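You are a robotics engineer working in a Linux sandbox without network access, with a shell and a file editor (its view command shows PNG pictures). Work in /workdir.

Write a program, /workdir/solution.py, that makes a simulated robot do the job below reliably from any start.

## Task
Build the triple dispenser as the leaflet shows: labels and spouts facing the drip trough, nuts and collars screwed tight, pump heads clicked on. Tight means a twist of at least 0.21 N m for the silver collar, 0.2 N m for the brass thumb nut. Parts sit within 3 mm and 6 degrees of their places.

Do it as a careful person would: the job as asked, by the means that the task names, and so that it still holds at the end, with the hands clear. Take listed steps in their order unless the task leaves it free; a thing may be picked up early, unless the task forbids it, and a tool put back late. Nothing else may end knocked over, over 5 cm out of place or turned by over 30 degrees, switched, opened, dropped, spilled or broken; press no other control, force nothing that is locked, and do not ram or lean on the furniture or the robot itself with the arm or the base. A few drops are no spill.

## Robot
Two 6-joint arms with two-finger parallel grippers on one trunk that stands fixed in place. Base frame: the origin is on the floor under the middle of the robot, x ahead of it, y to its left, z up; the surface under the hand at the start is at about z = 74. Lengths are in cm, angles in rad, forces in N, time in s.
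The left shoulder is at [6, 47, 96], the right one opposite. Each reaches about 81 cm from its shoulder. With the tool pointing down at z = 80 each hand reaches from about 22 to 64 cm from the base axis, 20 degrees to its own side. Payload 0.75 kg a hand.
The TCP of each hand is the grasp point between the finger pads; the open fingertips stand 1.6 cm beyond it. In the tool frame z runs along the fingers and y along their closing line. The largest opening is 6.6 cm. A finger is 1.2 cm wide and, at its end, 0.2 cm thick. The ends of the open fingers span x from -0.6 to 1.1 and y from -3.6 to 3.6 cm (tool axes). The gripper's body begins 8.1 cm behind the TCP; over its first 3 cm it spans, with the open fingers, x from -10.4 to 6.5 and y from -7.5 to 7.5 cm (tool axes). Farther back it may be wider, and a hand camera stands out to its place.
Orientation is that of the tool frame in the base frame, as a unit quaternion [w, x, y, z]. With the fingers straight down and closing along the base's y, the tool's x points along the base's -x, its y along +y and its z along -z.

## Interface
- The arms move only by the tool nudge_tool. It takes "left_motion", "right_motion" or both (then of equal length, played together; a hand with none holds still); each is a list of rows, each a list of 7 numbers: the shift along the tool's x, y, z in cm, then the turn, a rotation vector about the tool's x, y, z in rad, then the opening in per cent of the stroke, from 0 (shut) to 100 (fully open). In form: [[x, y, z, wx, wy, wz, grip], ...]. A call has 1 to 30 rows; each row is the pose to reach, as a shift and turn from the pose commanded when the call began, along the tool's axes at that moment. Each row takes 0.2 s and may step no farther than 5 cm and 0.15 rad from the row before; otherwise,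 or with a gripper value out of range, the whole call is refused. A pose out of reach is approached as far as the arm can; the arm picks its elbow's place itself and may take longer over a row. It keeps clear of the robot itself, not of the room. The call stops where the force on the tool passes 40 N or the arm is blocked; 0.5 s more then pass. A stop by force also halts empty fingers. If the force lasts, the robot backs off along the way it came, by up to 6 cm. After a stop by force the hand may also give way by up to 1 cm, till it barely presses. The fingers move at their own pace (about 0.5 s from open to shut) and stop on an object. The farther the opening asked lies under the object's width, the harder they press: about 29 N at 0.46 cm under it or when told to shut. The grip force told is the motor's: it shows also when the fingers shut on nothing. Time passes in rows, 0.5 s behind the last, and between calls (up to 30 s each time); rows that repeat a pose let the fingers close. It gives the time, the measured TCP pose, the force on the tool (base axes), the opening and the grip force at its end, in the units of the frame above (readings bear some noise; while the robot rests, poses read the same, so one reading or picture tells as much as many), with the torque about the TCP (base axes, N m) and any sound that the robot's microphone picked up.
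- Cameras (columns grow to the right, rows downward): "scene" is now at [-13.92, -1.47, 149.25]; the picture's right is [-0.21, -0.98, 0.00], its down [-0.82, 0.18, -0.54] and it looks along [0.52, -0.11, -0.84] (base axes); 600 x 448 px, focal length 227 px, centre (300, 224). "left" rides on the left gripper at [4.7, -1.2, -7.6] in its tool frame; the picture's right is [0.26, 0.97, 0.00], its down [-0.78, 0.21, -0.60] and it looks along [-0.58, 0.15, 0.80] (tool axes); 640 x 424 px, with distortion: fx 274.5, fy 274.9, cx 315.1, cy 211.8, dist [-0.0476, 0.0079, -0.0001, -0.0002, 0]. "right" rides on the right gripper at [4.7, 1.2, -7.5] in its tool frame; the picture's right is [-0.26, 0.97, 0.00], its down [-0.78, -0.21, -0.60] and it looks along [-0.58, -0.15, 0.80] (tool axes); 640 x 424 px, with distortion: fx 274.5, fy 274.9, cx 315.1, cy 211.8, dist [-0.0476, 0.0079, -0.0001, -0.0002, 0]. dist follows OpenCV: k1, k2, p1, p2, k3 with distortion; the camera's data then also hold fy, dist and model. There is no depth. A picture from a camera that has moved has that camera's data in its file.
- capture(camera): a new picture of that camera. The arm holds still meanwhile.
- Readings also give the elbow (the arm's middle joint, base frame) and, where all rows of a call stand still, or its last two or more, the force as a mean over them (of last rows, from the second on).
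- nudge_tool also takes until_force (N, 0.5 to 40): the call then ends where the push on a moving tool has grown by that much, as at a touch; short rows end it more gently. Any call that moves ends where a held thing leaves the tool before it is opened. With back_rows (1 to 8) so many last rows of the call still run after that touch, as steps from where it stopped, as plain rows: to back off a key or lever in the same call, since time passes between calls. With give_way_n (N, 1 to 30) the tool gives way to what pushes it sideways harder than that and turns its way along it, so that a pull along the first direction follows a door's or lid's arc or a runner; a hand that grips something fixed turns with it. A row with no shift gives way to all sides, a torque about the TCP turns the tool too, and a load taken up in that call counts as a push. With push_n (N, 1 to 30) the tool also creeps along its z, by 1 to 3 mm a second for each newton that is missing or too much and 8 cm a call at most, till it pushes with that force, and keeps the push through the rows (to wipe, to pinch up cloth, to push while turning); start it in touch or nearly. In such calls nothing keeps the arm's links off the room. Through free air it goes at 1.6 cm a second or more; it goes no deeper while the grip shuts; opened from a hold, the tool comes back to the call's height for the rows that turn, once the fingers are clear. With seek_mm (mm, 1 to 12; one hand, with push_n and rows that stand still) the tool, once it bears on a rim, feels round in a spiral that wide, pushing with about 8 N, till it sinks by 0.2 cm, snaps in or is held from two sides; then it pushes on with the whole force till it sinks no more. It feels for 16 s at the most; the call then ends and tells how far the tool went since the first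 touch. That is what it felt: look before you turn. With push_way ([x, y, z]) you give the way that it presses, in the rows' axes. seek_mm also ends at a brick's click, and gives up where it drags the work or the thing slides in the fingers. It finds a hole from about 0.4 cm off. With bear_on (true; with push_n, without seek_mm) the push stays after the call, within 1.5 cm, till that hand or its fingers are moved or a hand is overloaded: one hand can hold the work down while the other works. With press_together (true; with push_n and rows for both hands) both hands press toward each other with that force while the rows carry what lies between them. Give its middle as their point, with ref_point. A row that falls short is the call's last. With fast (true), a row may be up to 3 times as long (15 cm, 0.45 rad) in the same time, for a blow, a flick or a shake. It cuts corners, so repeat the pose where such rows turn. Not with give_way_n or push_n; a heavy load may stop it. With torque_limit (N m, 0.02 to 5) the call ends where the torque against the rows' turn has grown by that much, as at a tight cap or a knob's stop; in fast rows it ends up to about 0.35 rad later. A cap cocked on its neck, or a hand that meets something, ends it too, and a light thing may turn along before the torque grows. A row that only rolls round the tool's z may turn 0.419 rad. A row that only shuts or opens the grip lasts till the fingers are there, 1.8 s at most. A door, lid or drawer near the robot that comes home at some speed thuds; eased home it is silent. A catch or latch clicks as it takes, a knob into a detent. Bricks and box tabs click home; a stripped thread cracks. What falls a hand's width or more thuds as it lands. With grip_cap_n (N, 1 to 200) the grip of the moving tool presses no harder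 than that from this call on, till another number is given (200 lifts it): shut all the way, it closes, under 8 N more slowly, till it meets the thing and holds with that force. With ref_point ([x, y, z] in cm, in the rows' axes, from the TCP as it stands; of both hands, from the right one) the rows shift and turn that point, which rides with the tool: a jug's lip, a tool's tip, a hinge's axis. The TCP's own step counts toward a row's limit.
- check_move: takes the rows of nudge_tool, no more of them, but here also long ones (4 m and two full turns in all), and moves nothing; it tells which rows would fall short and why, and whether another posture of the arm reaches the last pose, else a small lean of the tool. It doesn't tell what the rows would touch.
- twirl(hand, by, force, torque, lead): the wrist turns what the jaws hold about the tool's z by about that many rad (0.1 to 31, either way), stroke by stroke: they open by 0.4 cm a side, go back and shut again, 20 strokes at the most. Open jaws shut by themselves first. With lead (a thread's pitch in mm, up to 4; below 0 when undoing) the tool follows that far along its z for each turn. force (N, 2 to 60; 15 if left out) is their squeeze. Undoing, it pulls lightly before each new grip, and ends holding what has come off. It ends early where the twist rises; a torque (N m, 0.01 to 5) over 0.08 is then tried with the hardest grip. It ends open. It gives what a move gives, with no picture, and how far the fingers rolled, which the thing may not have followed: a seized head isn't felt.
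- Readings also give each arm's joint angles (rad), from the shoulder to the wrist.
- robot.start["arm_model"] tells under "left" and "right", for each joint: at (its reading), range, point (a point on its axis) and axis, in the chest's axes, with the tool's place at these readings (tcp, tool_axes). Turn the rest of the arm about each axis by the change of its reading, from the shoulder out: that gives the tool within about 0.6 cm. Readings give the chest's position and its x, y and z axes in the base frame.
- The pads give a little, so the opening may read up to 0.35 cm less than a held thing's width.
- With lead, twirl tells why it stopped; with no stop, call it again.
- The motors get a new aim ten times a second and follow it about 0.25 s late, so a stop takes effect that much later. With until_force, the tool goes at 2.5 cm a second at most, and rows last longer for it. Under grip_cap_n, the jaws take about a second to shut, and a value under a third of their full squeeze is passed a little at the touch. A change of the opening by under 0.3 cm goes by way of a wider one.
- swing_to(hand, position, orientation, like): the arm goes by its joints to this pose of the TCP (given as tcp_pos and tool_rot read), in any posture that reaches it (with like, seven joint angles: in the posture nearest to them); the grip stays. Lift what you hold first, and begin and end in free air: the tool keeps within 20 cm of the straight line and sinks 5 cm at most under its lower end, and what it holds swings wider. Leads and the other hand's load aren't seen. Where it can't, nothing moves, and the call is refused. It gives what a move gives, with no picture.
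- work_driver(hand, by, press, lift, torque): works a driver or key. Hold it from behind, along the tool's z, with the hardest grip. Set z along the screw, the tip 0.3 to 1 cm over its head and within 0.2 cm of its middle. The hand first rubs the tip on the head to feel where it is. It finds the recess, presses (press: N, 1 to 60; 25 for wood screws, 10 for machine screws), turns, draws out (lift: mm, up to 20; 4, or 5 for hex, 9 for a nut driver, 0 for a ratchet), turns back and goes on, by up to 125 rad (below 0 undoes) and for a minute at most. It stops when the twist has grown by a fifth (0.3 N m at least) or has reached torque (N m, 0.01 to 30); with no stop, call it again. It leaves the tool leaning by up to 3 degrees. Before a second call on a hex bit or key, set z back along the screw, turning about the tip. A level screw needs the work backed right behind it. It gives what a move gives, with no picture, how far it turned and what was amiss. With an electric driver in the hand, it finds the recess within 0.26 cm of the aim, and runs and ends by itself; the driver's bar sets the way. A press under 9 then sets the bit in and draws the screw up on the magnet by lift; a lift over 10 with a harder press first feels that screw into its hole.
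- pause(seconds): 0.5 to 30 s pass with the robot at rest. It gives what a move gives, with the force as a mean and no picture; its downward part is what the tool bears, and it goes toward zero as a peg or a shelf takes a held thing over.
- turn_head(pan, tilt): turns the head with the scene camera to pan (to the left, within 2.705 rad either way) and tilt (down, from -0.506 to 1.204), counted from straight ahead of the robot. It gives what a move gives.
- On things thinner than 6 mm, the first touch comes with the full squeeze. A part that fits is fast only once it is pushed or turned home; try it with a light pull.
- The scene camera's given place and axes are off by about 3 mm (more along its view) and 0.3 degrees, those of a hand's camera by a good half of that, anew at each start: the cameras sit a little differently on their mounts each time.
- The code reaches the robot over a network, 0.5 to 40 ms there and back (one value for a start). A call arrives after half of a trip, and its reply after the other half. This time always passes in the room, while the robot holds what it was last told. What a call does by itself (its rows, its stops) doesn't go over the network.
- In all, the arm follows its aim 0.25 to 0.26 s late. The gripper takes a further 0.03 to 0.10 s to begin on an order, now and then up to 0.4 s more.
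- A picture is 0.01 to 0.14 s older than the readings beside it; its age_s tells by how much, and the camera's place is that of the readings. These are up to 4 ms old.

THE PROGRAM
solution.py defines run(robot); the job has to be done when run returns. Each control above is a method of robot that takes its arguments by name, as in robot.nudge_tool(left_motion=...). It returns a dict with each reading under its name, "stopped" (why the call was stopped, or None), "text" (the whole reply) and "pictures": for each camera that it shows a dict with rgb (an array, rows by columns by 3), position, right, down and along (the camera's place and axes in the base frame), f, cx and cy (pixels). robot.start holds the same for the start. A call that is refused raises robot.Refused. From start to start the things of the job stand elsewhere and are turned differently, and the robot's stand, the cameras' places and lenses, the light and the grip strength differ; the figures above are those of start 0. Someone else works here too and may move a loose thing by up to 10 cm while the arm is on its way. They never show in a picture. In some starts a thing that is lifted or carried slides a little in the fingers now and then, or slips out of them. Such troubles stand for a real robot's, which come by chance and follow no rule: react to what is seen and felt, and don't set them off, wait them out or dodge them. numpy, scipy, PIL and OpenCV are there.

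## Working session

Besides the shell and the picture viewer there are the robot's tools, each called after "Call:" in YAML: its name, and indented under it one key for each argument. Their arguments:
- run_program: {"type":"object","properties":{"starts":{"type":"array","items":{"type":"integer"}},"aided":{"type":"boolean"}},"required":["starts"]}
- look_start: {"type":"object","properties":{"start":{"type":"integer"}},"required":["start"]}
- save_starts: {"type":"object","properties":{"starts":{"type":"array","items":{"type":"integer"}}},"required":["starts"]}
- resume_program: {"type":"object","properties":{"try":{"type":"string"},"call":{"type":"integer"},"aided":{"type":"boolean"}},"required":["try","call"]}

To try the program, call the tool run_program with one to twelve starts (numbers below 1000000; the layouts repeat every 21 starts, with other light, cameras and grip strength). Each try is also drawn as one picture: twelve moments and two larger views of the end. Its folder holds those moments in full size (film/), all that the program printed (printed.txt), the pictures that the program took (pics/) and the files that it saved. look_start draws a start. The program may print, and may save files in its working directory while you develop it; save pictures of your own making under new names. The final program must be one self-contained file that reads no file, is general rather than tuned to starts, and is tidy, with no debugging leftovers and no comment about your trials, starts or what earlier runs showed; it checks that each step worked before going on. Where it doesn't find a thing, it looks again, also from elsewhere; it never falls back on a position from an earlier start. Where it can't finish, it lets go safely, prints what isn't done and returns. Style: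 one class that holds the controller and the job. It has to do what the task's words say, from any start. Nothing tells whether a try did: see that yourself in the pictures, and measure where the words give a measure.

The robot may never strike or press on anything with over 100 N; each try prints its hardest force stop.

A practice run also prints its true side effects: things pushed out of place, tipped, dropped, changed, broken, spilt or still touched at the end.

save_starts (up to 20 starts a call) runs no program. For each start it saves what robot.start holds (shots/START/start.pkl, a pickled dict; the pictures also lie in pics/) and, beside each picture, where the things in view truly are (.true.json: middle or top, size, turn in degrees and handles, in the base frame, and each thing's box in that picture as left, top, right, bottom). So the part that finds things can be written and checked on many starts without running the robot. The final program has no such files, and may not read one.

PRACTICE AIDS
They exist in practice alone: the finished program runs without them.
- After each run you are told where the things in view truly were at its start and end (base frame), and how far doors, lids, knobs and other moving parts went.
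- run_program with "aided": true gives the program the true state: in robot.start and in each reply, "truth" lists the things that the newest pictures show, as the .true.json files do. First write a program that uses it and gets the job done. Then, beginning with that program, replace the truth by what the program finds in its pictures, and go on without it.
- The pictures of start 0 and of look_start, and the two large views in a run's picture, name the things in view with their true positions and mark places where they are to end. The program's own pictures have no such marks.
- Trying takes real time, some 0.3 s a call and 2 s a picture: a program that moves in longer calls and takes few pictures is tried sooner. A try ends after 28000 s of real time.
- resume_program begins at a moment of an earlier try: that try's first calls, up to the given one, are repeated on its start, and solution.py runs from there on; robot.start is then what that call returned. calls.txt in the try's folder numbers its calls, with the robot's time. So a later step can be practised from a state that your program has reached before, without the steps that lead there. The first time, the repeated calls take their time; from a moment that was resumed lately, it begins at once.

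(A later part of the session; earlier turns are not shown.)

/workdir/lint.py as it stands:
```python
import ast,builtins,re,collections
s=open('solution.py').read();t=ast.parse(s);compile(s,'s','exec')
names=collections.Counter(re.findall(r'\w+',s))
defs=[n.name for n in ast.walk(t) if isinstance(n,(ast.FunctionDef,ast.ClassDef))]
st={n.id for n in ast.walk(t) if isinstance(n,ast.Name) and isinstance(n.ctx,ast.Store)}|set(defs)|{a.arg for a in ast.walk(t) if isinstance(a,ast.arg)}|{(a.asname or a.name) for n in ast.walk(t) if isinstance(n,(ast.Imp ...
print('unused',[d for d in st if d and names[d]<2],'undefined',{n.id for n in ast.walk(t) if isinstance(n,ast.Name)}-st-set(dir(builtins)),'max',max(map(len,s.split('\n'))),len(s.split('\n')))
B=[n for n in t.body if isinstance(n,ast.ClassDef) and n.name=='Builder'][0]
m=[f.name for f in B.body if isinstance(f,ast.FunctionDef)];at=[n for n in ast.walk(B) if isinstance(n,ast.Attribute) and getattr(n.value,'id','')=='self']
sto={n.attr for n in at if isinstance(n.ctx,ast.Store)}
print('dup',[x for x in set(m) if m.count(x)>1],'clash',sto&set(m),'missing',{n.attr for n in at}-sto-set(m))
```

```bash
cd /workdir && python3 build.py && python3 lint.py; cat src/g_find.py; cat t102.py t103.py
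```

```text
unused ['run'] undefined set() max 155 2795
dup [] clash set() missing set()


# ------------------------------------------------------------------ finding things

CELL = 0.35
SURE = {"conditioner": 0.08, "head": 0.26, "nut": 0.25, "trough": 0.25, "bar": 0.27, "grid": 0.2, "collar": 0.19}
WHOLE_TABLE = (16, 84, -66, 66)


def table_outline(view):
    """The corners of the table top, from a view of all of it."""
    image = (painted("table", view.tint) > 0.5).astype(np.uint8) * view.free
    count, labels = cv2.connectedComponents(cv2.morphologyEx(image, cv2.MORPH_OPEN, np.ones((3, 3))))
    top = labels == 1 + np.bincount(labels.ravel(), minlength=count + 1)[1:].argmax()
    spots, boxes = view.on_level(np.argwhere(top)[::3, ::-1], TABLE)[:, :2], []
    for yaw in np.radians(np.arange(-15, 15.1, 0.5)):
        rot = turn((0, 0, yaw))[:2, :2]
        (x0, y0), (x1, y1) = np.percentile(spots @ rot, (1, 99), axis=0) + [[-0.9], [0.9]]
        boxes.append(((x1 - x0) * (y1 - y0), np.array([(x0, y0), (x1, y0), (x1, y1), (x0, y1)]) @ rot.T))
    return min(boxes, key=lambda box: box[0])[1]


def stencil(kind, rest, levels):
    """The cuts through a resting shape at some levels, less a band around them, on the search grid."""
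    half = int((np.linalg.norm(apply(rest, kind.shape.corners)[..., :2], axis=-1).max() + 1.5) / CELL)
    x, y = np.meshgrid(*[np.arange(-half, half + 1) * CELL] * 2, indexing="ij")
    cuts = [kind.shape.distance(apply(inv(rest), np.c_[x.ravel(), y.ravel(), np.full(x.size, level)])) for level in levels]
    inside = np.min(cuts, 0).reshape(x.shape) < 0.03
    away = ndimage.distance_transform_edt(~inside) * CELL
    band = (away > 0.4) & (away < 1.3)
    return (inside / max(inside.sum(), 1) - band / band.sum()).astype(np.float32)


class Search:
    """Looks for kinds of things in several views at once, leaving out what is known.

    They are sought on the table, or on a higher floor where known things would bear them.
    """

    def __init__(self, world, views, area=WHOLE_TABLE, without=(), floor=TABLE):
        self.views, self.floor = views, floor
        self.x, self.y = np.meshgrid(np.arange(area[0], area[1], CELL), np.arange(area[2], area[3], CELL), indexing="ij")
        self.roofs = [np.zeros(view.free.shape, np.float32) for view in views]
        self.known, self.room, self.borne = [], np.full(self.x.shape, 2.0), np.full(self.x.shape, floor == TABLE)
        self.inside = world.from_edge(np.stack([self.x, self.y], -1))
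        self.reached = np.hypot(self.x - SHOULDER["left"][0], np.abs(self.y) - SHOULDER["left"][1]) < 77
        for part in world.parts:
            if part not in without:
                self.leave_out(part.shape, world.place(part))

    def leave_out(self, shape, T):
        self.known.append((shape, T))
        near = np.hypot(self.x - T[0, 3], self.y - T[1, 3]) < norm(np.abs(shape.box).max(0)) + 2
        under, over = (shape.distance(apply(inv(T), np.c_[self.x[near], self.y[near], np.full(near.sum(), self.floor + up)]))
                       for up in (-0.2, 0.15 if self.floor == TABLE else 1.6))
        self.borne[near] |= under < 0.1
        self.room[near] = np.minimum(self.room[near], over)
        for view, roof in zip(self.views, self.roofs):
            own = np.zeros_like(roof)
            for corners in sorted(apply(T, shape.corners), key=lambda c: c[:, 2].max()):
                view.cover(own, corners, float(corners[:, 2].max()), 1)
            np.maximum(roof, own, out=roof)

    def paint_map(self, paint, level):
        """How much of a paint the views show at each cell of a level over the floor."""
        size = self.x.shape[::-1]
        few = [cv2.resize(axis, (size[0] // 8 + 2, size[1] // 8 + 2), interpolation=cv2.INTER_LINEAR) for axis in (self.x, self.y)]
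        cells = np.c_[few[0].ravel(), few[1].ravel(), np.full(few[0].size, self.floor + level)]
        total, weight = np.zeros(self.x.shape, np.float32), np.float32(0.05)
        for view, roof in zip(self.views, self.roofs):
            local = apply(inv(view.T), cells)
            sharp = np.minimum(view.focal[0] / np.maximum(local[:, 2], 1) / 8, 1.5) * (local[:, 2] > 2)
            pixels, sharp = (cv2.resize(values.astype(np.float32).reshape(few[0].shape + (-1,)), size)
                             for values in (view.pixels(local), sharp))
            clear = sharp * view.sample(view.free, pixels) * (view.sample(roof, pixels) < self.floor + level - 0.6)
            total, weight = total + clear * painted(paint, view.sample(view.tint, pixels)), weight + clear
        return (total / weight).astype(np.float32)

    def candidates(self, kind, rest, count):
        """The likeliest poses by colour alone, and the step between the turns that were tried."""
        slopes = 0.1 < abs(rest[2, 0]) < 0.85
        if slopes:
            bands = np.linspace(0, 2 * rest[2, 3], 40).reshape(4, -1)
            levels, stencils = bands.mean(1), [stencil(kind, rest, band) for band in bands]
        elif rest[2, 2] > 0.9:
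            levels = rest[2, 3] + kind.levels
            stencils = [stencil(kind, rest, [level]) for level in levels]
        else:
            levels, stencils = apply(rest, kind.shape.middle)[2:], [stencil(kind, rest, np.arange(0.1, 5, 0.2))]
        room = self.room if not slopes and (rest[2, 2] < 0.9 or rest[2, 3] == 0) else 2.0
        from_edge, from_shadows = (0.5, 1.0) if rest[2, 2] > 0.9 else (2.5, 1.5)
        vacant = (self.inside > from_edge) & (room > from_shadows * (kind.name == "head"))
        maps = [self.paint_map(kind.paint, level) * vacant for level in levels]
        first, last = kind.turns if abs(rest[2, 2]) > 0.9 and not slopes else (0, 2 * np.pi)
        step = np.clip(3.5 / (len(stencils[0]) * CELL), 0.1, 0.26)
        best, yaws = np.full(self.x.shape, -1, np.float32), np.zeros(self.x.shape)
        for yaw in np.arange(first, last + 0.01, step):
            score = 0
            for image, cut in zip(maps, stencils):
                spin = cv2.getRotationMatrix2D((len(cut) // 2,) * 2, np.degrees(yaw), 1)
                score = score + cv2.filter2D(image, -1, cv2.warpAffine(cut, spin, cut.shape), borderType=cv2.BORDER_CONSTANT)
            yaws[score > best] = yaw
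            best = np.maximum(best, score)
        best = best / len(levels) * (self.inside > 0) * (room > 0.7) * self.borne * (self.reached | (not kind.grips))
        peaks = np.argwhere((best == ndimage.maximum_filter(best, 9)) & (best > 0.08))
        peaks = sorted(map(tuple, peaks), key=lambda p: -best[p])[:count]
        return [(best[p], standing(self.x[p], self.y[p], yaws[p], self.floor) @ rest) for p in peaks], step

    def confirm(self, kind, T, twist, span=1.0):
        """The edge contrast that the best views show for a thing near T, and where they show it."""
        seen = [outline(view, kind.shape, T)[3].sum() * view.focal[0] / norm(T[:3, 3] - view.T[:3, 3]) for view in self.views]
        scores, steps, weights = [], [], []
        for k in np.argsort(seen)[::-1][:4]:
            view = self.views[k]
            if seen[k] > 0.2 * max(seen):
                edges = outline(view, kind.shape, T, self.known)
                score, at = slide(view, kind, T, span, twist, edges)
                scores.append(score)
                steps.append(gap(T, at))
                weights.append(edges[3].sum() * view.focal[0] / norm(T[:3, 3] - view.T[:3, 3]) + 1e-6)
        if not scores:
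            return 0.0, T
        return np.average(scores, weights=weights), stepped(T, np.average(steps, 0, weights * (np.array(scores) + 0.01) ** 4))

    def crossed(self, kind, T, span, twist):
        """The edge contrast of a thing near T at any height, and its pose where the lines of sight to it cross."""
        middle, across, total, scores, twists = apply(T, kind.shape.middle), 0.004 * np.eye(3), np.zeros(3), [], []
        for view in self.views:
            score, at = slide(view, kind, T, span, twist, outline(view, kind.shape, T, self.known))
            seems = apply(at, kind.shape.middle)
            ray = (seems - view.T[:3, 3]) / norm(seems - view.T[:3, 3])
            weight = score * (np.eye(3) - np.outer(ray, ray))
            across, total = across + weight, total + weight @ (seems - middle)
            scores.append(score + 1e-6)
            twists.append(gap(T, at)[5])
        return np.mean(scores), stepped(T, np.r_[np.linalg.solve(across, total), 0, 0, np.average(twists, 0, scores)], middle)

    def at_any_tilt(self, kind, T):
        """The best edge contrast of a thing near T at any height and tilt, and its pose."""
        for size, count, span, twist in ((0.09, 4, 1.6, 0.2), (0.05, 2, 0.5, 0.12), (0.02, 2, 0.25, 0.06)):
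            tilts = size * np.array(list(product(range(-count, count + 1), repeat=2)))
            tries = [stepped(T, np.r_[0, 0, 0, tilt, 0], apply(T, kind.shape.middle)) for tilt in tilts if norm(tilt) < size * (count + 0.5)]
            score, T = max((self.crossed(kind, way, span, twist) for way in tries), key=lambda find: find[0])
        return score, T

    def leaning(self, kind, T):
        """The pose of a thing found at T, tilted if that fits the views better and something is there to lean on."""
        if kind.size < 4 or kind.name in FURNITURE or self.clearance(kind, T) > 2:
            return T
        score, at = self.at_any_tilt(kind, T)
        leans = norm(gap(T, at)[3:5]) > 0.06 and self.clearance(kind, at) < 0.7 and apply(at, kind.shape.skin)[:, 2].min() > TABLE - 0.5
        return at if leans and score > max(self.crossed(kind, T, 0.4, 0.1)[0], 0.5) + 0.045 else T

    def propped(self, kind):
        """The likeliest pose of a long thing that lies across the bottles, or leans on something with one end on the table."""
        rests = [kind.shape.tilted((0, slope, 0)) for slope in range(12, 50, 7)] + [pose(UP * (POCKET + BOTTLE))]
        finds = [(colour, *self.confirm(kind, T, 0.1))
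                 for rest in rests for colour, T in self.candidates(kind, rest, 3)[0] if self.clearance(kind, T) < 1.2]
        return max(finds, key=lambda find: find[0] * find[1] ** 2, default=[None])[-1]

    def clearance(self, kind, T):
        """How far a thing at T is from what is known; less than nothing where they overlap."""
        return min(shape.distance(apply(inv(at) @ T, kind.shape.skin)).min() for shape, at in self.known)

    def shows_paint(self, kind, T):
        """How much of a thing at T has its paint in the views."""
        middle, samples = kind.shape.middle, [np.zeros(3)]
        points = apply(T, middle + 0.8 * (kind.shape.skin - middle))
        for view in self.views:
            shown = view.shows(view.project(points))
            for shape, at in self.known:
                shown &= ~shape.hides(apply(inv(at), view.T[:3, 3]), apply(inv(at), points))
            samples.append(painted(kind.paint, view.sample(view.tint, view.project(points)))[shown])
        return np.concatenate(samples).mean()

    def likelier(self, kind, one, another):
        """Whether the edges that only one pose would show are clearer than those that only another would."""
        total = 0.0
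        for view in self.views:
            poses = [slide(view, kind, T, 0.5, 0.05, outline(view, kind.shape, T, self.known))[1] for T in (one, another)]
            edges = [outline(view, kind.shape, T, self.known) for T in poses]
            for sign, (_, pixels, normals, _), rival in zip((1, -1), edges, edges[::-1]):
                only = cdist(pixels, rival[1]).min(1, initial=99) > 0.2 * view.focal[0] / norm(one[:3, 3] - view.T[:3, 3])
                if only.any():
                    offsets, clear = view.nearest_edges(pixels[only], normals[only], 1.5)
                    total += sign * (clear * (np.abs(offsets) < 1.3) - 0.45).sum()
        return total > 0

    def find(self, kind, count=1, rests=(np.eye(4),)):
        """Likely (score, pose) of a kind in any of the rests, best first; a score over 1 is that of a thing that is there."""
        scored, chosen, middle, apart = [], [], kind.shape.middle, 6 if kind.name in BOTTLES else 2
        for rest in rests:
            candidates, step = self.candidates(kind, rest, count + 3)
            for colour, T in candidates:
                if colour >= 0.35 * candidates[min(count, len(candidates)) - 1][0]:
                    doubts = kind.doubts if abs(rest[2, 2]) > 0.9 else (0, 180)
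                    ways = [stepped(T, np.r_[0, 0, 0, 0, 0, np.radians(yaw)], apply(T, middle)) for yaw in doubts]
                    edge, T = max((self.confirm(kind, way, step) for way in ways), key=lambda c: c[0])
                    if self.floor == TABLE or self.clearance(kind, T) > -0.45:
                        scored.append((np.sqrt(colour) * edge ** 2 / SURE.get(kind.name, 0.17), T))
        for score, T in sorted(scored, key=lambda c: -c[0]):
            rival = next((entry for entry in chosen if norm((apply(T, middle) - apply(entry[1], middle))[:2]) < apart), None)
            if rival is None:
                chosen.append([score, T])
            elif score > 0.6 * rival[0] and T[2, :3] @ rival[1][2, :3] < 0.95 and self.likelier(kind, T, rival[1]):
                rival[1] = T
        return chosen
from replay import *
def load(n=111):
    out,parts,table=pickle.load(open(f'v/c{n}.pkl','rb'));W=World();W.table=table
    for h in HANDS: W.note(h,reading(h,parked(h)))
    for n,T,par in parts: W.add(KINDS[n],T)
    for p,(n,T,par) in zip(W.parts,parts):
        if par is not None: W.put(p,T,W.parts[par],SEATED)
    V={}
    for i,f,T,free,cream in out:
        p,h=picture(f);v=V[i]=View(p,h,None);v.T,v.free,v.cream=T,free,cream
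    return W,V
if __name__=='__main__':
    W,V=load();bar=W.named('bar')[0];k=bar.kind;views=[V[i] for i in range(103,115)]
    t=time.time();S=Search(W,views,(20,62,-45,25),[bar]);C=[]
    for rest in [k.shape.tilted((0,s,0)) for s in range(12,50,7)]+[pose(UP*(POCKET+BOTTLE))]: C+=S.candidates(k,rest,2)[0]
    print(time.time()-t)
    d=lambda T:f'{f1(apply(T,k.shape.middle))} yaw {np.degrees(yaw_of(T)):.0f} slope {np.degrees(np.arcsin(T[2,0])):.0f} roll {np.degrees(np.arcsin(T[2,1])):.0f}'
    C.sort(key=lambda c:-c[0]);R=[]
    for c,T in C[:8]:
        e,at=S.confirm(k,T,0.1);print(f'{c:.2f} e{e:.2f} paint {S.shows_paint(k,at):.2f} clear {S.clearance(k,at):.1f}',d(at));R.append((c*e*e,at))
    T=max(R,key=lambda r:r[0])[1];print(time.time()-t)
    for pair in ((115,116),(119,120),(117,119),(103,104)):
        S2=Search(W,[V[i] for i in pair],without=[bar]);s,at=S2.at_any_tilt(k,T);print(pair,f'{s:.2f} paint {S2.shows_paint(k,at):.2f}',d(at),time.time()-t)
    bar.local=T;cv2.imwrite('v/a.png',np.hstack([overlay(W,V[i]) for i in (119,120)]))
from t102 import *
W,V=load();bar=W.named('bar')[0];k=bar.kind;b=Builder.__new__(Builder);b.world=W;b.rack=W.parts[0];b.lost=[];b.grip={h:100. for h in HANDS}
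d=lambda T:f'{f1(apply(T,k.shape.middle))} yaw {np.degrees(yaw_of(T)):.0f} slope {np.degrees(np.arcsin(T[2,0])):.0f} roll {np.degrees(np.arcsin(T[2,1])):.0f}'
t=time.time()
if sys.argv[1]=='a':
  for pair in ((103,104),(115,116),(117,118),(119,120),(121,122)):
    print(pair,[(fl,[round(s,2) for s,T in b.sightings(bar,[V[i] for i in pair],TABLE+fl,(39,-22),19)[:1]]) for fl in (0,DECK,GRATE,PLATE)])
else:
  T=Search(W,[V[i] for i in range(103,115)],without=[bar]).propped(k);print(d(T),time.time()-t)
  for pair in ((119,120),(103,104)):
    s,at=Search(W,[V[i] for i in pair],without=[bar]).at_any_tilt(k,T);W.put(bar,at,None,FALLEN)
    seat=bar.seat=Seat(b.rack, (0, ROW, DECK - BAR), [POCKET + BOTTLE - DECK + BAR, ROD_TOP - DECK + BAR]);src=b.source(bar)
    for st,hs in (([src,b.target(bar,seat)],holds_of(k,FITTING)),([src],holds_of(k)),([src],holds_of(k,SLIDING))):
        c,h=best_hold(hs,st);print(round(c,1),h and (h.hand,h.grip.spot,h.pitch,h.grip.firm),src.rise)
print(time.time()-t)
```

```bash
cd /workdir && cat src/j_see.py; grep -n "grid" src/c_parts.py
```

```text
    # -------------------------------------------------------------- looking

    @staticmethod
    def eyeing(hand, spot, distance, pitch, yaw):
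        """The tool pose from which a hand's camera has a spot in the free part of its picture, and the camera's place."""
        eye = np.array([4.72, -1.24 * side_of(hand), -7.58])
        rot = pitched(0, 0, 0, pitch, yaw)[:3, :3]
        T = pose(spot - rot @ (eye + distance * np.array([-0.28, 0.08 * side_of(hand), 0.957])), rot)
        return T, apply(T, eye)

    def free_hands(self):
        return [hand for hand in HANDS if self.world.load(hand) is None]

    def viewpoint(self, spot, distance, normals=(UP,), part=None):
        """A hand and a tool pose whose camera has a free view of a spot, from the side of one of the normals."""
        options = []
        for hand in self.free_hands():
            for yaw in np.radians(np.arange(-180, 180, 20)):
                for pitch in np.radians(np.arange(-20, 41, 15)):
                    T, eye = self.eyeing(hand, spot, distance, pitch, yaw)
                    facing = max(normal @ (eye - spot) / distance for normal in normals)
                    if facing > 0.3:
                        cost = 4 * (1 - facing) + strain(hand, T, 59.5)
                        options.append((cost, (cost, hand, T, eye)))

        def cost_of(option):
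            cost, hand, T, eye = option
            line = spot + np.outer(np.linspace(0.12, 1, 25), eye - spot)
            hidden = Room(self.world, hand, [part]).distance(line, table=False).min() < 0.8
            return cost + 3 * hidden if np.min(Room(self.world, hand).clearance([T], OPEN)) > 2.5 else np.inf

        chosen = cheapest(options, cost_of)[1]
        return None if chosen is None else chosen[1:3]

    def watch(self, hand, spot, busy):
        """Sets a hand's camera on a spot from the side, clear of the other hand at its pose busy."""
        room, self.watching = Room(self.world, hand, extra=[(SWEPT, busy)]), None
        options = [(0.12 * (distance - 30) + 3 * abs(pitch - 0.8) + 1.5 * abs(yaw - 1.05),
                    self.eyeing(hand, spot, distance, pitch, -side_of(hand) * yaw)[0])
                   for distance in (30, 34, 38, 43) for pitch in (0.8, 0.6, 0.4) for yaw in (1.05, 1.3, 0.8, 1.9)]
        now = self.world.tool(hand)
        options += [(cost - 0.8, now) for cost, T in options if norm(gap(now, T) * (1, 1, 1, 25, 25, 25)) < 7.5]
        for _, T in sorted(options, key=lambda option: option[0]):
            if (T is now or strain(hand, T, 59.5) < 1.5) and np.min(room.clearance([T], OPEN)) > 2.9:
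                if T is not now:
                    if self.route(hand, T)[0] > 0:
                        continue
                    self.grip[hand] = 100.0
                    self.travel(hand, T)
                self.watching = hand
                return

    def look_from(self, hand, T):
        self.grip[hand] = 100.0
        self.travel(hand, T)
        return self.capture(hand)

    def survey(self):
        """Finds the table and the rack, learns the errors of both arms, and gives views of the whole table."""
        world = self.world
        for hand in HANDS:
            self.anchor(hand)
            self.follow(hand, [parked(hand)], 3.6)
            world.learn_mount(self.robot.capture(camera=hand)["pictures"][hand], hand)
        self.take(self.robot.turn_head(pan=0.0, tilt=0.9))
        scene = self.capture("scene")
        world.table = table_outline(scene)
        for name, area in (("rack", WHOLE_TABLE), ("leaflet", (60, 92, -35, 35))):
            found = Search(world, [scene], area).find(KINDS[name])
            if not found:
                raise Trouble(f"the {name} is not to be seen")
            world.add(KINDS[name], found[0][1])
        rack, views = world.parts[0], [scene]
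        self.rack = rack
        world.observe(scene, world.parts)
        for hand in HANDS:
            side = side_of(hand)
            view = self.look_from(hand, pitched(world.place(rack)[0, 3] - 9, 15 * side, 103, 0.0, -0.26 * side))
            world.observe(view, [rack], world.register(view, [rack], 0.13))
            views += [view] + self.sweep(hand, world.parts)
        return views

    def sweep(self, hand, parts, shift=0.0):
        """Views from all over one hand's half of the table."""
        views, side = [], side_of(hand)
        for x, y, pitch in SWEEP:
            views.append(self.look_from(hand, pitched(x, (y + shift) * side, 103, pitch, -0.26 * side)))
            self.world.observe(views[-1], parts, self.world.register(views[-1], parts))
        return views

    def take_stock(self, views):
        """Adds the missing things that the views show; gives the names of those not found, and doubtful finds."""
        world, doubtful = self.world, []
        for stock in STOCK:
            for view in views:
                world.aim(view)
            search = Search(world, views)
            for name in stock:
                missing = stock[name] - len(world.named(name))
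                rest = pose(1.4 * UP * (name == "bar"))
                for score, T in search.find(KINDS[name], missing, [rest])[:missing] if missing else ():
                    if score < 1:
                        doubtful += [(Part(KINDS[name], None), T)] * bool(score > 0.3)
                        continue
                    new = [world.add(KINDS[name], T)]
                    if name == "stand":
                        new += [world.add(KINDS["pump"], T @ pose((x, 0, STAND - FLANGE)), new[0], SEATED) for x in HOLES]
                    if name == "bar":
                        new.append(world.add(KINDS["rest"], T @ inv(rest)))
                    for part in new:
                        search.leave_out(part.shape, world.place(part))
            for view in views:
                world.observe(view, world.parts, world.register(view, world.parts) if stock is STOCK[0] else ())
        for view in views:
            world.aim(view)
            world.read_labels(view)
        return [name for stock in STOCK for name in stock if len(world.named(name)) < stock[name]], doubtful

    def jolt(self, part, share=1.0):
        """Allows for a load's slide and swing between the pads, and for its spin where they hold it by something round."""
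        T = self.world.place(part) @ pose(part.grip.spot)
        self.world.loosen(part, share * np.array([0.08, 0.01, 0.14, 0.004, 0.04, 0.004]), pose(T[:3, 3], self.world.tool(part.parent)[:3, :3]))
        self.world.loosen(part, (0, 0, 0, 0, 0, share * 0.08 * (len(part.grip.ways) > 2)), T)

    def look(self, hand, part=None):
        """Fits what a hand's camera shows, loads included; tells whether a part is where it is thought to be."""
        world = self.world
        view = self.view = self.capture(hand)
        held = [thing for thing in world.parts if thing.parent in HANDS]
        family = [] if part is None else world.family(part)
        standing_parts = [thing for thing in world.parts if thing not in held + self.lost]
        hints = dict(world.register(view, standing_parts, 0.025))
        there = True
        if part is not None:
            T = hints.get(part, world.place(part))
            seems = T @ inv(world.place(part))
            edges = [outline(view, kin.shape, seems @ world.place(kin), world.blockers(view, kin)) for kin in family]
            score, at = slide(view, part.kind, T, 1.0, 0.12, [np.concatenate(column) for column in zip(*edges)])
            there = score > 0.35
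            for kin in family:
                hints[kin] = at @ inv(world.place(part)) @ world.place(kin)
        for thing in held:
            self.jolt(thing, 0.08)
            score, seems = world.probe(view, thing)
            if thing.parent == hand and score < 0.65:
                better, at = world.probe_widely(view, thing)
                if better > max(score + 0.1, 0.3):
                    thing.local = inv(world.tool(hand)) @ at
                    self.jolt(thing, 0.7)
                    score, seems = world.probe(view, thing)
            if score > 0.3:
                hints[thing] = seems
        parts = [thing for thing in standing_parts + held if there or thing not in family]
        found = world.observe(view, parts, [hint for hint in hints.items() if hint[0] in parts])
        for head in world.named("head"):
            if head.parent == hand or (head is part and head.parent is not None):
                world.follow_spout(view, head)
        if part is None:
            return True
        faint = part.kind.paint == "white" or part.kind.fall_of(world.place(part))
        return there and max(found.get(kin, (0,))[0] for kin in family) > (0.2 if faint else 0.3)

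    def check(self, hand, part):
        """Makes sure with a hand's camera that a part is where it is thought to be."""
        if not self.look(hand, part):
            self.lose(part)
            raise self.missed(part, f"the {part.name} is not where it should be")

    def missed(self, part, how):
        """The trouble of not meeting a part; from the second time in a row it has to be sought."""
        part.doubts += 1
        if part.doubts > 1:
            self.lose(part)
        return Trouble(how)

    def views_of(self, part, T, distances):
        """Views of a lost part at T, from above and then from the side, or into an end if it lies."""
        world, views, spot = self.world, [], apply(T, part.shape.middle)
        others = [thing for thing in world.parts if thing not in world.family(part)]
        ways = [T[:3, 2], -T[:3, 2]] if abs(T[2, 2]) < 0.6 else [np.array([0, -np.sign(spot[1]), 0])]
        for distance, normals in zip(distances, ([UP], [0.85 * UP + 0.53 * way for way in ways])):
            where = self.viewpoint(spot, distance, normals, part)
            if where is not None:
                views.append(self.look_from(*where))
                world.observe(views[-1], others, world.register(views[-1], others, 0.025))
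        return views

    def sightings(self, part, views, floor, spot=None, reach=0.0):
        """Likely (score, pose) of a lost part on a floor, around a spot or anywhere, best first."""
        area = WHOLE_TABLE if spot is None else (spot[0] - reach, spot[0] + reach, spot[1] - reach, spot[1] + reach)
        rests = [pose()] + [pose(1.4 * UP)] * (part.name == "bar") + [fall.rest for fall in part.kind.falls if part.dropped]
        return Search(self.world, views, area, self.world.family(part), floor).find(part.kind, 1, rests)

    def in_place(self, part, views):
        """Score and pose of a lost part about where it is thought to be, or caught on the way into its seat; over 1 it is there."""
        world, seat = self.world, part.seat
        search, poses, span = Search(world, views, without=world.family(part)), [world.place(part)], 1.0
        if seat is not None and part.parent is seat.parent:
            span = np.clip(0.3 * part.kind.length, 0.4, 1.0)
            if part.turned < 3:
                levels = [seat.thread] + [catch for catch in seat.catches if not seat.thread or catch > seat.thread + 1]
                poses = [standing(*self.seat_of(seat)[:2, 3], yaw_of(poses[0]), self.seat_of(seat)[2, 3] + level) for level in levels]
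        finds = [search.confirm(part.kind, T, 0.12, span) for T in poses]
        if part.parent is None and part.kind.length > 5 and not any(kin.fitted or kin.dropped for kin in world.family(part)):
            # A long thing that has been moved along itself still matches much of its old outline.
            nearby = self.sightings(part, views, TABLE, poses[0][:3, 3], 14 + part.kind.size)
            finds += [(0.9 * search.confirm(part.kind, T, 0.12)[0], T) for score, T in nearby if score > 1]
        return max(((edge * max(search.shows_paint(part.kind, T), 0.4) / 0.22, T) for edge, T in finds), key=lambda find: find[0])

    def caught_up(self, part, views):
        """Score, pose, parent and views of a lost long part that other things hold off the table."""
        T = Search(self.world, views, without=[part]).propped(part.kind)
        closer = [] if T is None else self.views_of(part, T, (34, 34))
        if len(closer) < 2:
            return 0.0, None, None, None
        score, T = Search(self.world, closer, without=[part]).at_any_tilt(part.kind, T)
        return (score > 0.5) * (score / 0.56) ** 3, T, None, views + closer

    def seek(self, part):
        """Finds a lost part again: where it should be, then nearby, then all over the table, then on other things."""
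        world, spot = self.world, self.world.place(part)[:3, 3]
        others, size = [thing for thing in world.parts if thing not in world.family(part)], part.kind.size
        views = self.views_of(part, world.place(part), (34, 28))
        score, T = self.in_place(part, views)
        best = 0.0, None, None, None
        if score > 1 and (part.parent is not None or not part.dropped):
            if part.doubts < 3 or part.name in FURNITURE:
                return self.regain(part, T, part.parent, views)
            best, part.dropped = (1.5 / (part.doubts - 1), T, part.parent, views[:]), bool(part.kind.falls)
        places = [(None, TABLE, spot)]
        places += [(hand, TABLE, None) for hand in sorted(self.free_hands(), key=lambda hand: -side_of(hand) * spot[1])]
        places += [(None, TABLE + level, world.place(self.rack)[:3, 3]) for level in (DECK, GRATE, PLATE) if part.name not in FURNITURE]
        for hand, floor, around in places:
            if hand is not None:
                views += self.sweep(hand, others)
            for score, T in self.sightings(part, views, floor, around, 14 + size)[:2]:
                closer = self.views_of(part, T, [14 + 1.5 * size] * 2) if score > 0.25 and (score < 1 or part.dropped) else []
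                if closer:
                    score, T = (self.sightings(part, closer, floor, apply(T, part.shape.middle), 5 + size) + [(0, T)])[0]
                if score > 1:
                    return self.regain(part, T, None, views + closer)
                if closer and score > max(best[0], 0.7 if T[2, 2] > 0.9 else 0.5):
                    best = score, T, None, views + closer
        if part.name == "bar":
            best = max(best, self.caught_up(part, views), key=lambda find: find[0])
        if best[0]:
            return self.regain(part, *best[1:])
        part.dropped = bool(part.kind.falls)
        raise Trouble(f"the {part.name} is not to be found")

    def regain(self, part, T, parent, views):
        world, seat = self.world, part.seat
        T = Search(world, views[-2:], without=world.family(part)).leaning(part.kind, T)
        world.put(part, T, parent, FALLEN if T[2, 2] < 0.998 else STANDING)
        self.lost.remove(part)
        part.dropped = False
        with world.looking_back():
            world.observe(views[-1], [thing for thing in world.parts if thing not in self.lost])
        if part.name == "stand":
            self.recount(part, views)
        if seat is not None:
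            seat.filled = parent is seat.parent and (seat.filled or seat.thread > 0) and self.height(part, seat) < seat.thread + 0.3
        if parent is None:
            part.faces[:] = 0
            for view in views:
                world.read_labels(view)

    def recount(self, stand, views):
        """Reads anew in which of the stand's holes the pumps hang."""
        world, kind = self.world, KINDS["pump"]
        pumps = sorted(world.family(stand)[1:], key=lambda pump: pump.local[0, 3])
        search, holes = Search(world, views, without=pumps), {x: world.place(stand) @ pose((x, 0, STAND - FLANGE)) for x in HOLES}
        fullest = sorted(holes, key=lambda x: -search.confirm(kind, holes[x], 0, 0.4)[0] - search.shows_paint(kind, holes[x]))
        for pump, x in zip(pumps, sorted(fullest[:len(pumps)])):
            world.put(pump, holes[x], stand, SEATED)

    def label_known(self, bottle):
        """Looks at a bottle's sides till the label's is known, and makes that side its front."""
        world = self.world
        for looks in range(3):
            first, second = np.sort(bottle.faces)[:1:-1]
            if (first > 0.4 and first > second + 0.4) or (first > -0.2 and second < -0.3):
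                side = int(bottle.faces.argmax())
                bottle.local, bottle.faces = spins(bottle.local, 4)[side], np.array([3.0, -1, -1, -1])
                return True
            T = world.place(bottle)
            normals = [-side[:3, 1] for side, seen in zip(spins(T, 4), bottle.faces) if seen > min(-0.3, second - 0.01)]
            where = self.viewpoint(apply(T, (0, 0, 4.5)), 22 + 4 * looks, normals, bottle)
            if where is None or looks == 2:
                return False
            self.grip[where[0]] = 100.0
            self.travel(*where)
            self.check(where[0], bottle)
            world.read_labels(self.view)
38:def grid_shape():
178:    Kind("grid", grid_shape(), "steel", [2.0], 2, [
204:STOCK = ({"stand": 1, "shampoo": 1, "body wash": 1, "trough": 1, "grid": 1, "bar": 1, "nut": 2},
206:NEEDED = {"trough": 1, "grid": 1, **dict.fromkeys(BOTTLES, 1), "sleeve": 2, "bar": 1, "nut": 2, "pump": 3, "collar": 3, "head": 3}
```

```bash
cd /workdir && ls -d */*029* 2>/dev/null | head -30; ls | head -5; d=$(ls -d runs/029*118* tries/029*118* 2>/dev/null | head -1); echo $d; find . -name printed.txt -path '*118*' | head
```

```text
runs/029_start107
runs/029_start111
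runs/029_start117
runs/029_start118
runs/029_start119
runs/029_start120
runs/029_start121
runs/029_start122
runs/029_start123
runs/029_start124
runs/029_start125
runs/029_start126
KEEP
ba.py
build.py
cam.py
runs/029_start118
./runs/029_start118/printed.txt
./runs/030_start118/printed.txt
```

```bash
cd /workdir && sed -n 25,50p src/c_parts.py; sed -n 95,200p src/c_parts.py; cat runs/029_start118/printed.txt | cut -c1-200 | head -30
```

```text
        shape.rim(x, y, a, b, 0, PLATE, 0.7).rim(x, y, a, b, 0, POCKET, 0.15)
    return shape


def trough_shape():
    shape = Shape().filler(-9.8, 9.8, -1.7, 1.7, 0, 0.28)
    for side in (-1, 1):
        shape.filler(-9.7, 9.7, *sorted((side * 1.52, side * 1.8)), 0.1, 2.55)
        shape.filler(*sorted((side * 9.72, side * 10)), -1.5, 1.5, 0.1, 2.55)
    shape.walls.append((0, 0, 10, 1.8, 0.4, 0, 2.6, 0.5))
    return shape.rim(0, 0, 10, 1.8, 0.4, 2.55).rim(0, 0, 10, 1.8, 0.4, 0.1, 0.5).rim(0, 0, 9.72, 1.52, 0.1, 2.55)


def grid_shape():
    shape = Shape().solid(0, 0, 9.5, 1.4, 0, 1.85, 2.05, foot=0, wall=0).rim(0, 0, 9.45, 1.36, 0, 1.85, 0.8)
    for side in (-1, 1):
        shape.round(side * 3.5, 0, 0.66, 2.05, 3.4, foot=0.3).solid(side * 9.4, 0, 0.1, 1.4, 0, 0, 1.85, 0, 0.3, 0.5)
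    for x in (k * PITCH + slot * 0.8 for k in (-1, 0, 1) for slot in range(-2, 3)):
        for edge, z in product((x - 0.24, x + 0.24), (1.85, 2.05)):
            shape.line((edge, -0.8, z), (edge, 0.8, z), 0.3, 0.5)
    return shape


def bottle_shape():
    shape = Shape().solid(0, 0, 2.6, 2.6, 0.6, 0.1, 8.7).solid(0, 0, 1.9, 1.9, 0.6, 8.7, 9.4, 0, 0, 0)
    return shape.round(0, 0, 1.22, 9.4, BOTTLE, foot=0, wall=0.5).ring(0, 0, 0.93, BOTTLE, 2)
        shape.filler(-21.2, 21.2, 1.54 * step, 1.54 * step + 2, 2.63 * step, 2.63 * step + 2.63)
    return shape


class Grip:
    """Where the pads hold a part: a spot, the lowest level of the fingertips, the width, the closing lines.

    firm tells what the grip is good for: SLIDING the part, also CARRYING it, or also FITTING it.
    """

    def __init__(self, spot, floor, width, ways=(0,), spare=2.4, leans=(0,), cost=0.0, firm=FITTING, steepest=56):
        self.spot, self.room, self.width, self.ways = np.array(spot, float), spot[2] - floor, width, np.radians(ways)
        self.opening, self.loose, self.rest = min(width + spare, OPEN), width + 1.0, pose()
        self.leans, self.cost, self.firm, self.steepest = np.radians(leans), cost, firm, steepest

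    def tool(self, way, pitch, lean=0.0):
        """The tool's pose in the part's frame."""
        rot = turn((0, 0, way - np.pi / 2)) @ turn((lean, 0, 0)) @ turn((0, pitch, 0)) @ DOWN
        depth = (self.room - 0.5 * abs(rot[2, 0])) / max(-rot[2, 2], 0.05)
        return inv(self.rest) @ pose(apply(self.rest, self.spot) - rot @ (PAD, 0, TIP - np.clip(depth, 0.1, 1.3)), rot)


class Fall:
    """How a fallen part lies, tilted by some degrees about an axis, and the tilts at which it may be let go.

    Its grips are given by a spot, how far the fingertips reach below that, the width and the closing lines.
    """

    def __init__(self, tilt, onward, *grips, axis=(1, 0, 0)):
        self.tilt, self.onward, self.axis = tilt, onward, np.array(axis, float)
        self.grips = [Grip(spot, spot[2] - room, width, ways, 2.0, cost=0.5 * k, firm=CARRYING)
                      for k, (spot, room, width, ways) in enumerate(grips)]


class Kind:
    """A kind of thing: its shape and paint, the levels and turns at which it is sought, and its grips.

    alike tells how many turns about the upright look the same, 0 for a round thing; doubts are turns
    in degrees that colour alone does not tell apart; falls are the ways in which it may lie after a drop.
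    """

    def __init__(self, name, shape, paint, levels, alike, grips=(), turns=None, doubts=(0,), falls=()):
        self.name, self.shape, self.paint, self.levels, self.alike, self.grips = name, shape, paint, levels, alike, grips
        self.turns, self.doubts, self.falls = turns or (0, 2 * np.pi / alike if alike else 0), doubts, falls
        self.length = np.abs(shape.corners[..., :2]).max()
        self.size = max(self.length, shape.middle[2])
        for fall in falls:
            fall.rest = shape.tilted(fall.axis * fall.tilt)
            for grip in fall.grips:
                grip.rest = fall.rest

    def fall_of(self, T):
        """How a thing of this kind lies at the pose T; None if it stands."""
        return max(self.falls, key=lambda fall: fall.rest[2, :3] @ T[2, :3], default=None) if T[2, 2] < 0.9 else None


def askew(*angles):
    """The closing lines at these angles to a part's x."""
    return [way + angle for way in ALONG for angle in angles]


def bottle_kind(name, paint):
    neck = Grip((0, 0, 11.6), 10.5, 2.44, range(0, 360, 15))
    return Kind(name, bottle_shape(), paint, [4, 8, 11.5], 1, [neck], (0, np.pi / 2), (0, -30, 30),
                [Fall(90, (0,), *[((0, 0, z), 1.2, 5.2, ALONG) for z in (6.3, 3.5)])])


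KINDS = {kind.name: kind for kind in (
    Kind("rack", rack_shape(), "black", [0.6], 1, [Grip((0, -1, 1.7), 1.0, 1.07, ACROSS, 1.8, (0, -8, 8))] + [
        Grip((x, 1.6, 1.7), 1.0, 1.58, ALONG, 1.8, (0, -8, 8), 1.5) for x in (-3.5, 3.5)], (0, np.pi), (0, 180)),
    Kind("leaflet", leaflet_shape(), "white", [0.5], 1, turns=(-2.0, -1.1)),
    Kind("stand", stand_shape(), "wood", [0.5, 10.3], 2, [Grip((x, 0, 10.2), 9.4, 4.0, ACROSS) for x in (0, -2.8, 2.8)]),
    Kind("rest", rest_shape(), "wood", [1.0], 2),
    bottle_kind("shampoo", "brown"), bottle_kind("conditioner", "white"), bottle_kind("body wash", "green"),
    Kind("bar", bar_shape(), "steel", [0.4], 2, [Grip((0, 0, 0.3), -0.5, 4.3, ACROSS, 1.6)] + [
        grip for side in (-1, 1) for grip in (
            Grip((3.5 * side, 0, 0.3), -0.5, 4.3, ACROSS, 1.6, cost=0.6),
            Grip((3.5 * side, 0, 0.3), -0.25, 4.25, ALONG, 2.0, (0, -5, 5, -10, 10), 6.0, CARRYING, 49),
            *(Grip((x * side, 0, 0.3), -0.5, 4.3, ACROSS, 1.4, (0, -6, 6, -12, 12), firm=SLIDING) for x in (7, 13.3)))]),
    Kind("trough", trough_shape(), "steel", [0.2], 2, [
        Grip((x, 0, 2.2), 1.5, 3.6, ACROSS, cost=abs(x) / 6) for x in (0, -3, 3)], falls=[
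        Fall(90, (35, 45), *[((x, 1.5, 1.28), 0.9, 2.55, ACROSS) for x in (0, -3, 3)]),
        Fall(180, (123, -123), *[((x, 0, 0.4), 0.6, 3.6, ACROSS) for x in (0, -3, 3)])]),
    Kind("grid", grid_shape(), "steel", [2.0], 2, [
        Grip((x, 0, 2.9), 2.15, 1.32, range(0, 360, 15), 1.4) for x in (-3.5, 3.5)], falls=[
        Fall(90, (0, 15, 28), *[((x, 0, 2.9), 0.65, 1.32, ALONG) for x in (-3.5, 3.5)]),
        Fall(119, (20, 28), *[((x, 0.6, 0.6), 0.9, 0.2, ALONG) for x in (-9.4, 9.4)]),
        Fall(180, (135, -135), *[((x, 0, 1.95), 0.5, 2.8, ACROSS) for x in (0, -3, 3)])]),
    Kind("sleeve", ring_shape(1.07, 0.52, 0.52, SLEEVE, 0.5), "steel", [8.4], 0, [Grip((0, 0, 7.5), 6.3, 2.14)],
         falls=[Fall(90, (0,), *[((0, 0, z), 0.95, 2.14, ALONG) for z in (5.8, 7.5, 3.5)])]),
    Kind("nut", nut_shape(), "brass", [0.8], 0, [Grip((0, 0, 0.8), 0.2, 2.6)],
         falls=[Fall(90, (0, 15), ((0, 0, 0.8), 0.65, 2.6, ALONG), ((0, 0, 0.65), 0.65, NUT, ACROSS)),
                Fall(180, (90,), ((0, 0, 0.7), 0.55, 2.6, ALONG))]),
    Kind("collar", ring_shape(1.66, 0.74, 1.35, COLLAR), "steel", [1.2], 0, [Grip((0, 0, 1.2), 0.3, 3.32)],
         falls=[Fall(90, (0, 15), ((0, 0, 1.0), 0.8, 3.32, ALONG), ((0, 1.3, 0.9), 0.8, COLLAR, ACROSS)),
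                Fall(180, (90,), ((0, 0, 0.9), 0.75, 3.32, ALONG))]),
    Kind("head", head_shape(), "black", [1.6], 1, [
        Grip((0, 0, 1.3), 0.3, 2.4, askew(0, -15, 15, -30, 30)),
        Grip((0, 0, 1.3), 0.3, 2.4, askew(-45, 45), cost=1.5),
        Grip((0, 0, 1.3), 0.3, 2.4, askew(-55, 55), 4.2, cost=3.0, firm=CARRYING),
        Grip((0, -1.6, 1.55), 0.5, 5.6, ACROSS, cost=5.0)], falls=[
        Fall(90, (0, 15, 33), ((0, -1.6, 1.55), 0.95, 5.6, ACROSS), ((0, 0, 1), 0.45, 2.0, ALONG), axis=(0, side, 0)) for side in (-1, 1)] + [
        Fall(180, (90, -90), ((0, -1.6, 1.45), 0.5, 5.6, ACROSS), ((0, 0, 0.7), 0.8, 2.4, ALONG),
             ((0, 0, 0.7), 0.8, 2.4, askew(-40, -20, 20, 40)), axis=(0, 1, 0))]),
    Kind("pump", pump_shape(), "white", [9.6], 0, [Grip((0, 0, 10.7), 9.85, 1.36, spare=0.9)],
         falls=[Fall(84, (), ((0, 0, 10.6), 0.7, 1.36, ALONG))]),
Trouble: the grid slipped from the fingers.
Trouble: the grid was not caught.
Trouble: the grid was not caught.
Trouble: the grid was not caught.
Trouble: the grid was not caught.
Trouble: the grid was not caught.
Trouble: the grid was not caught.
Trouble: the grid is not where it should be.
Trouble: the fingers do not get around the grid.
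Trouble: the grid was not caught.
Giving up: the grid was not caught.
Not fitted: 1 x grid, 1 x shampoo, 1 x conditioner, 1 x body wash, 2 x sleeve, 1 x bar, 2 x nut, 3 x pump, 3 x collar, 3 x head
```

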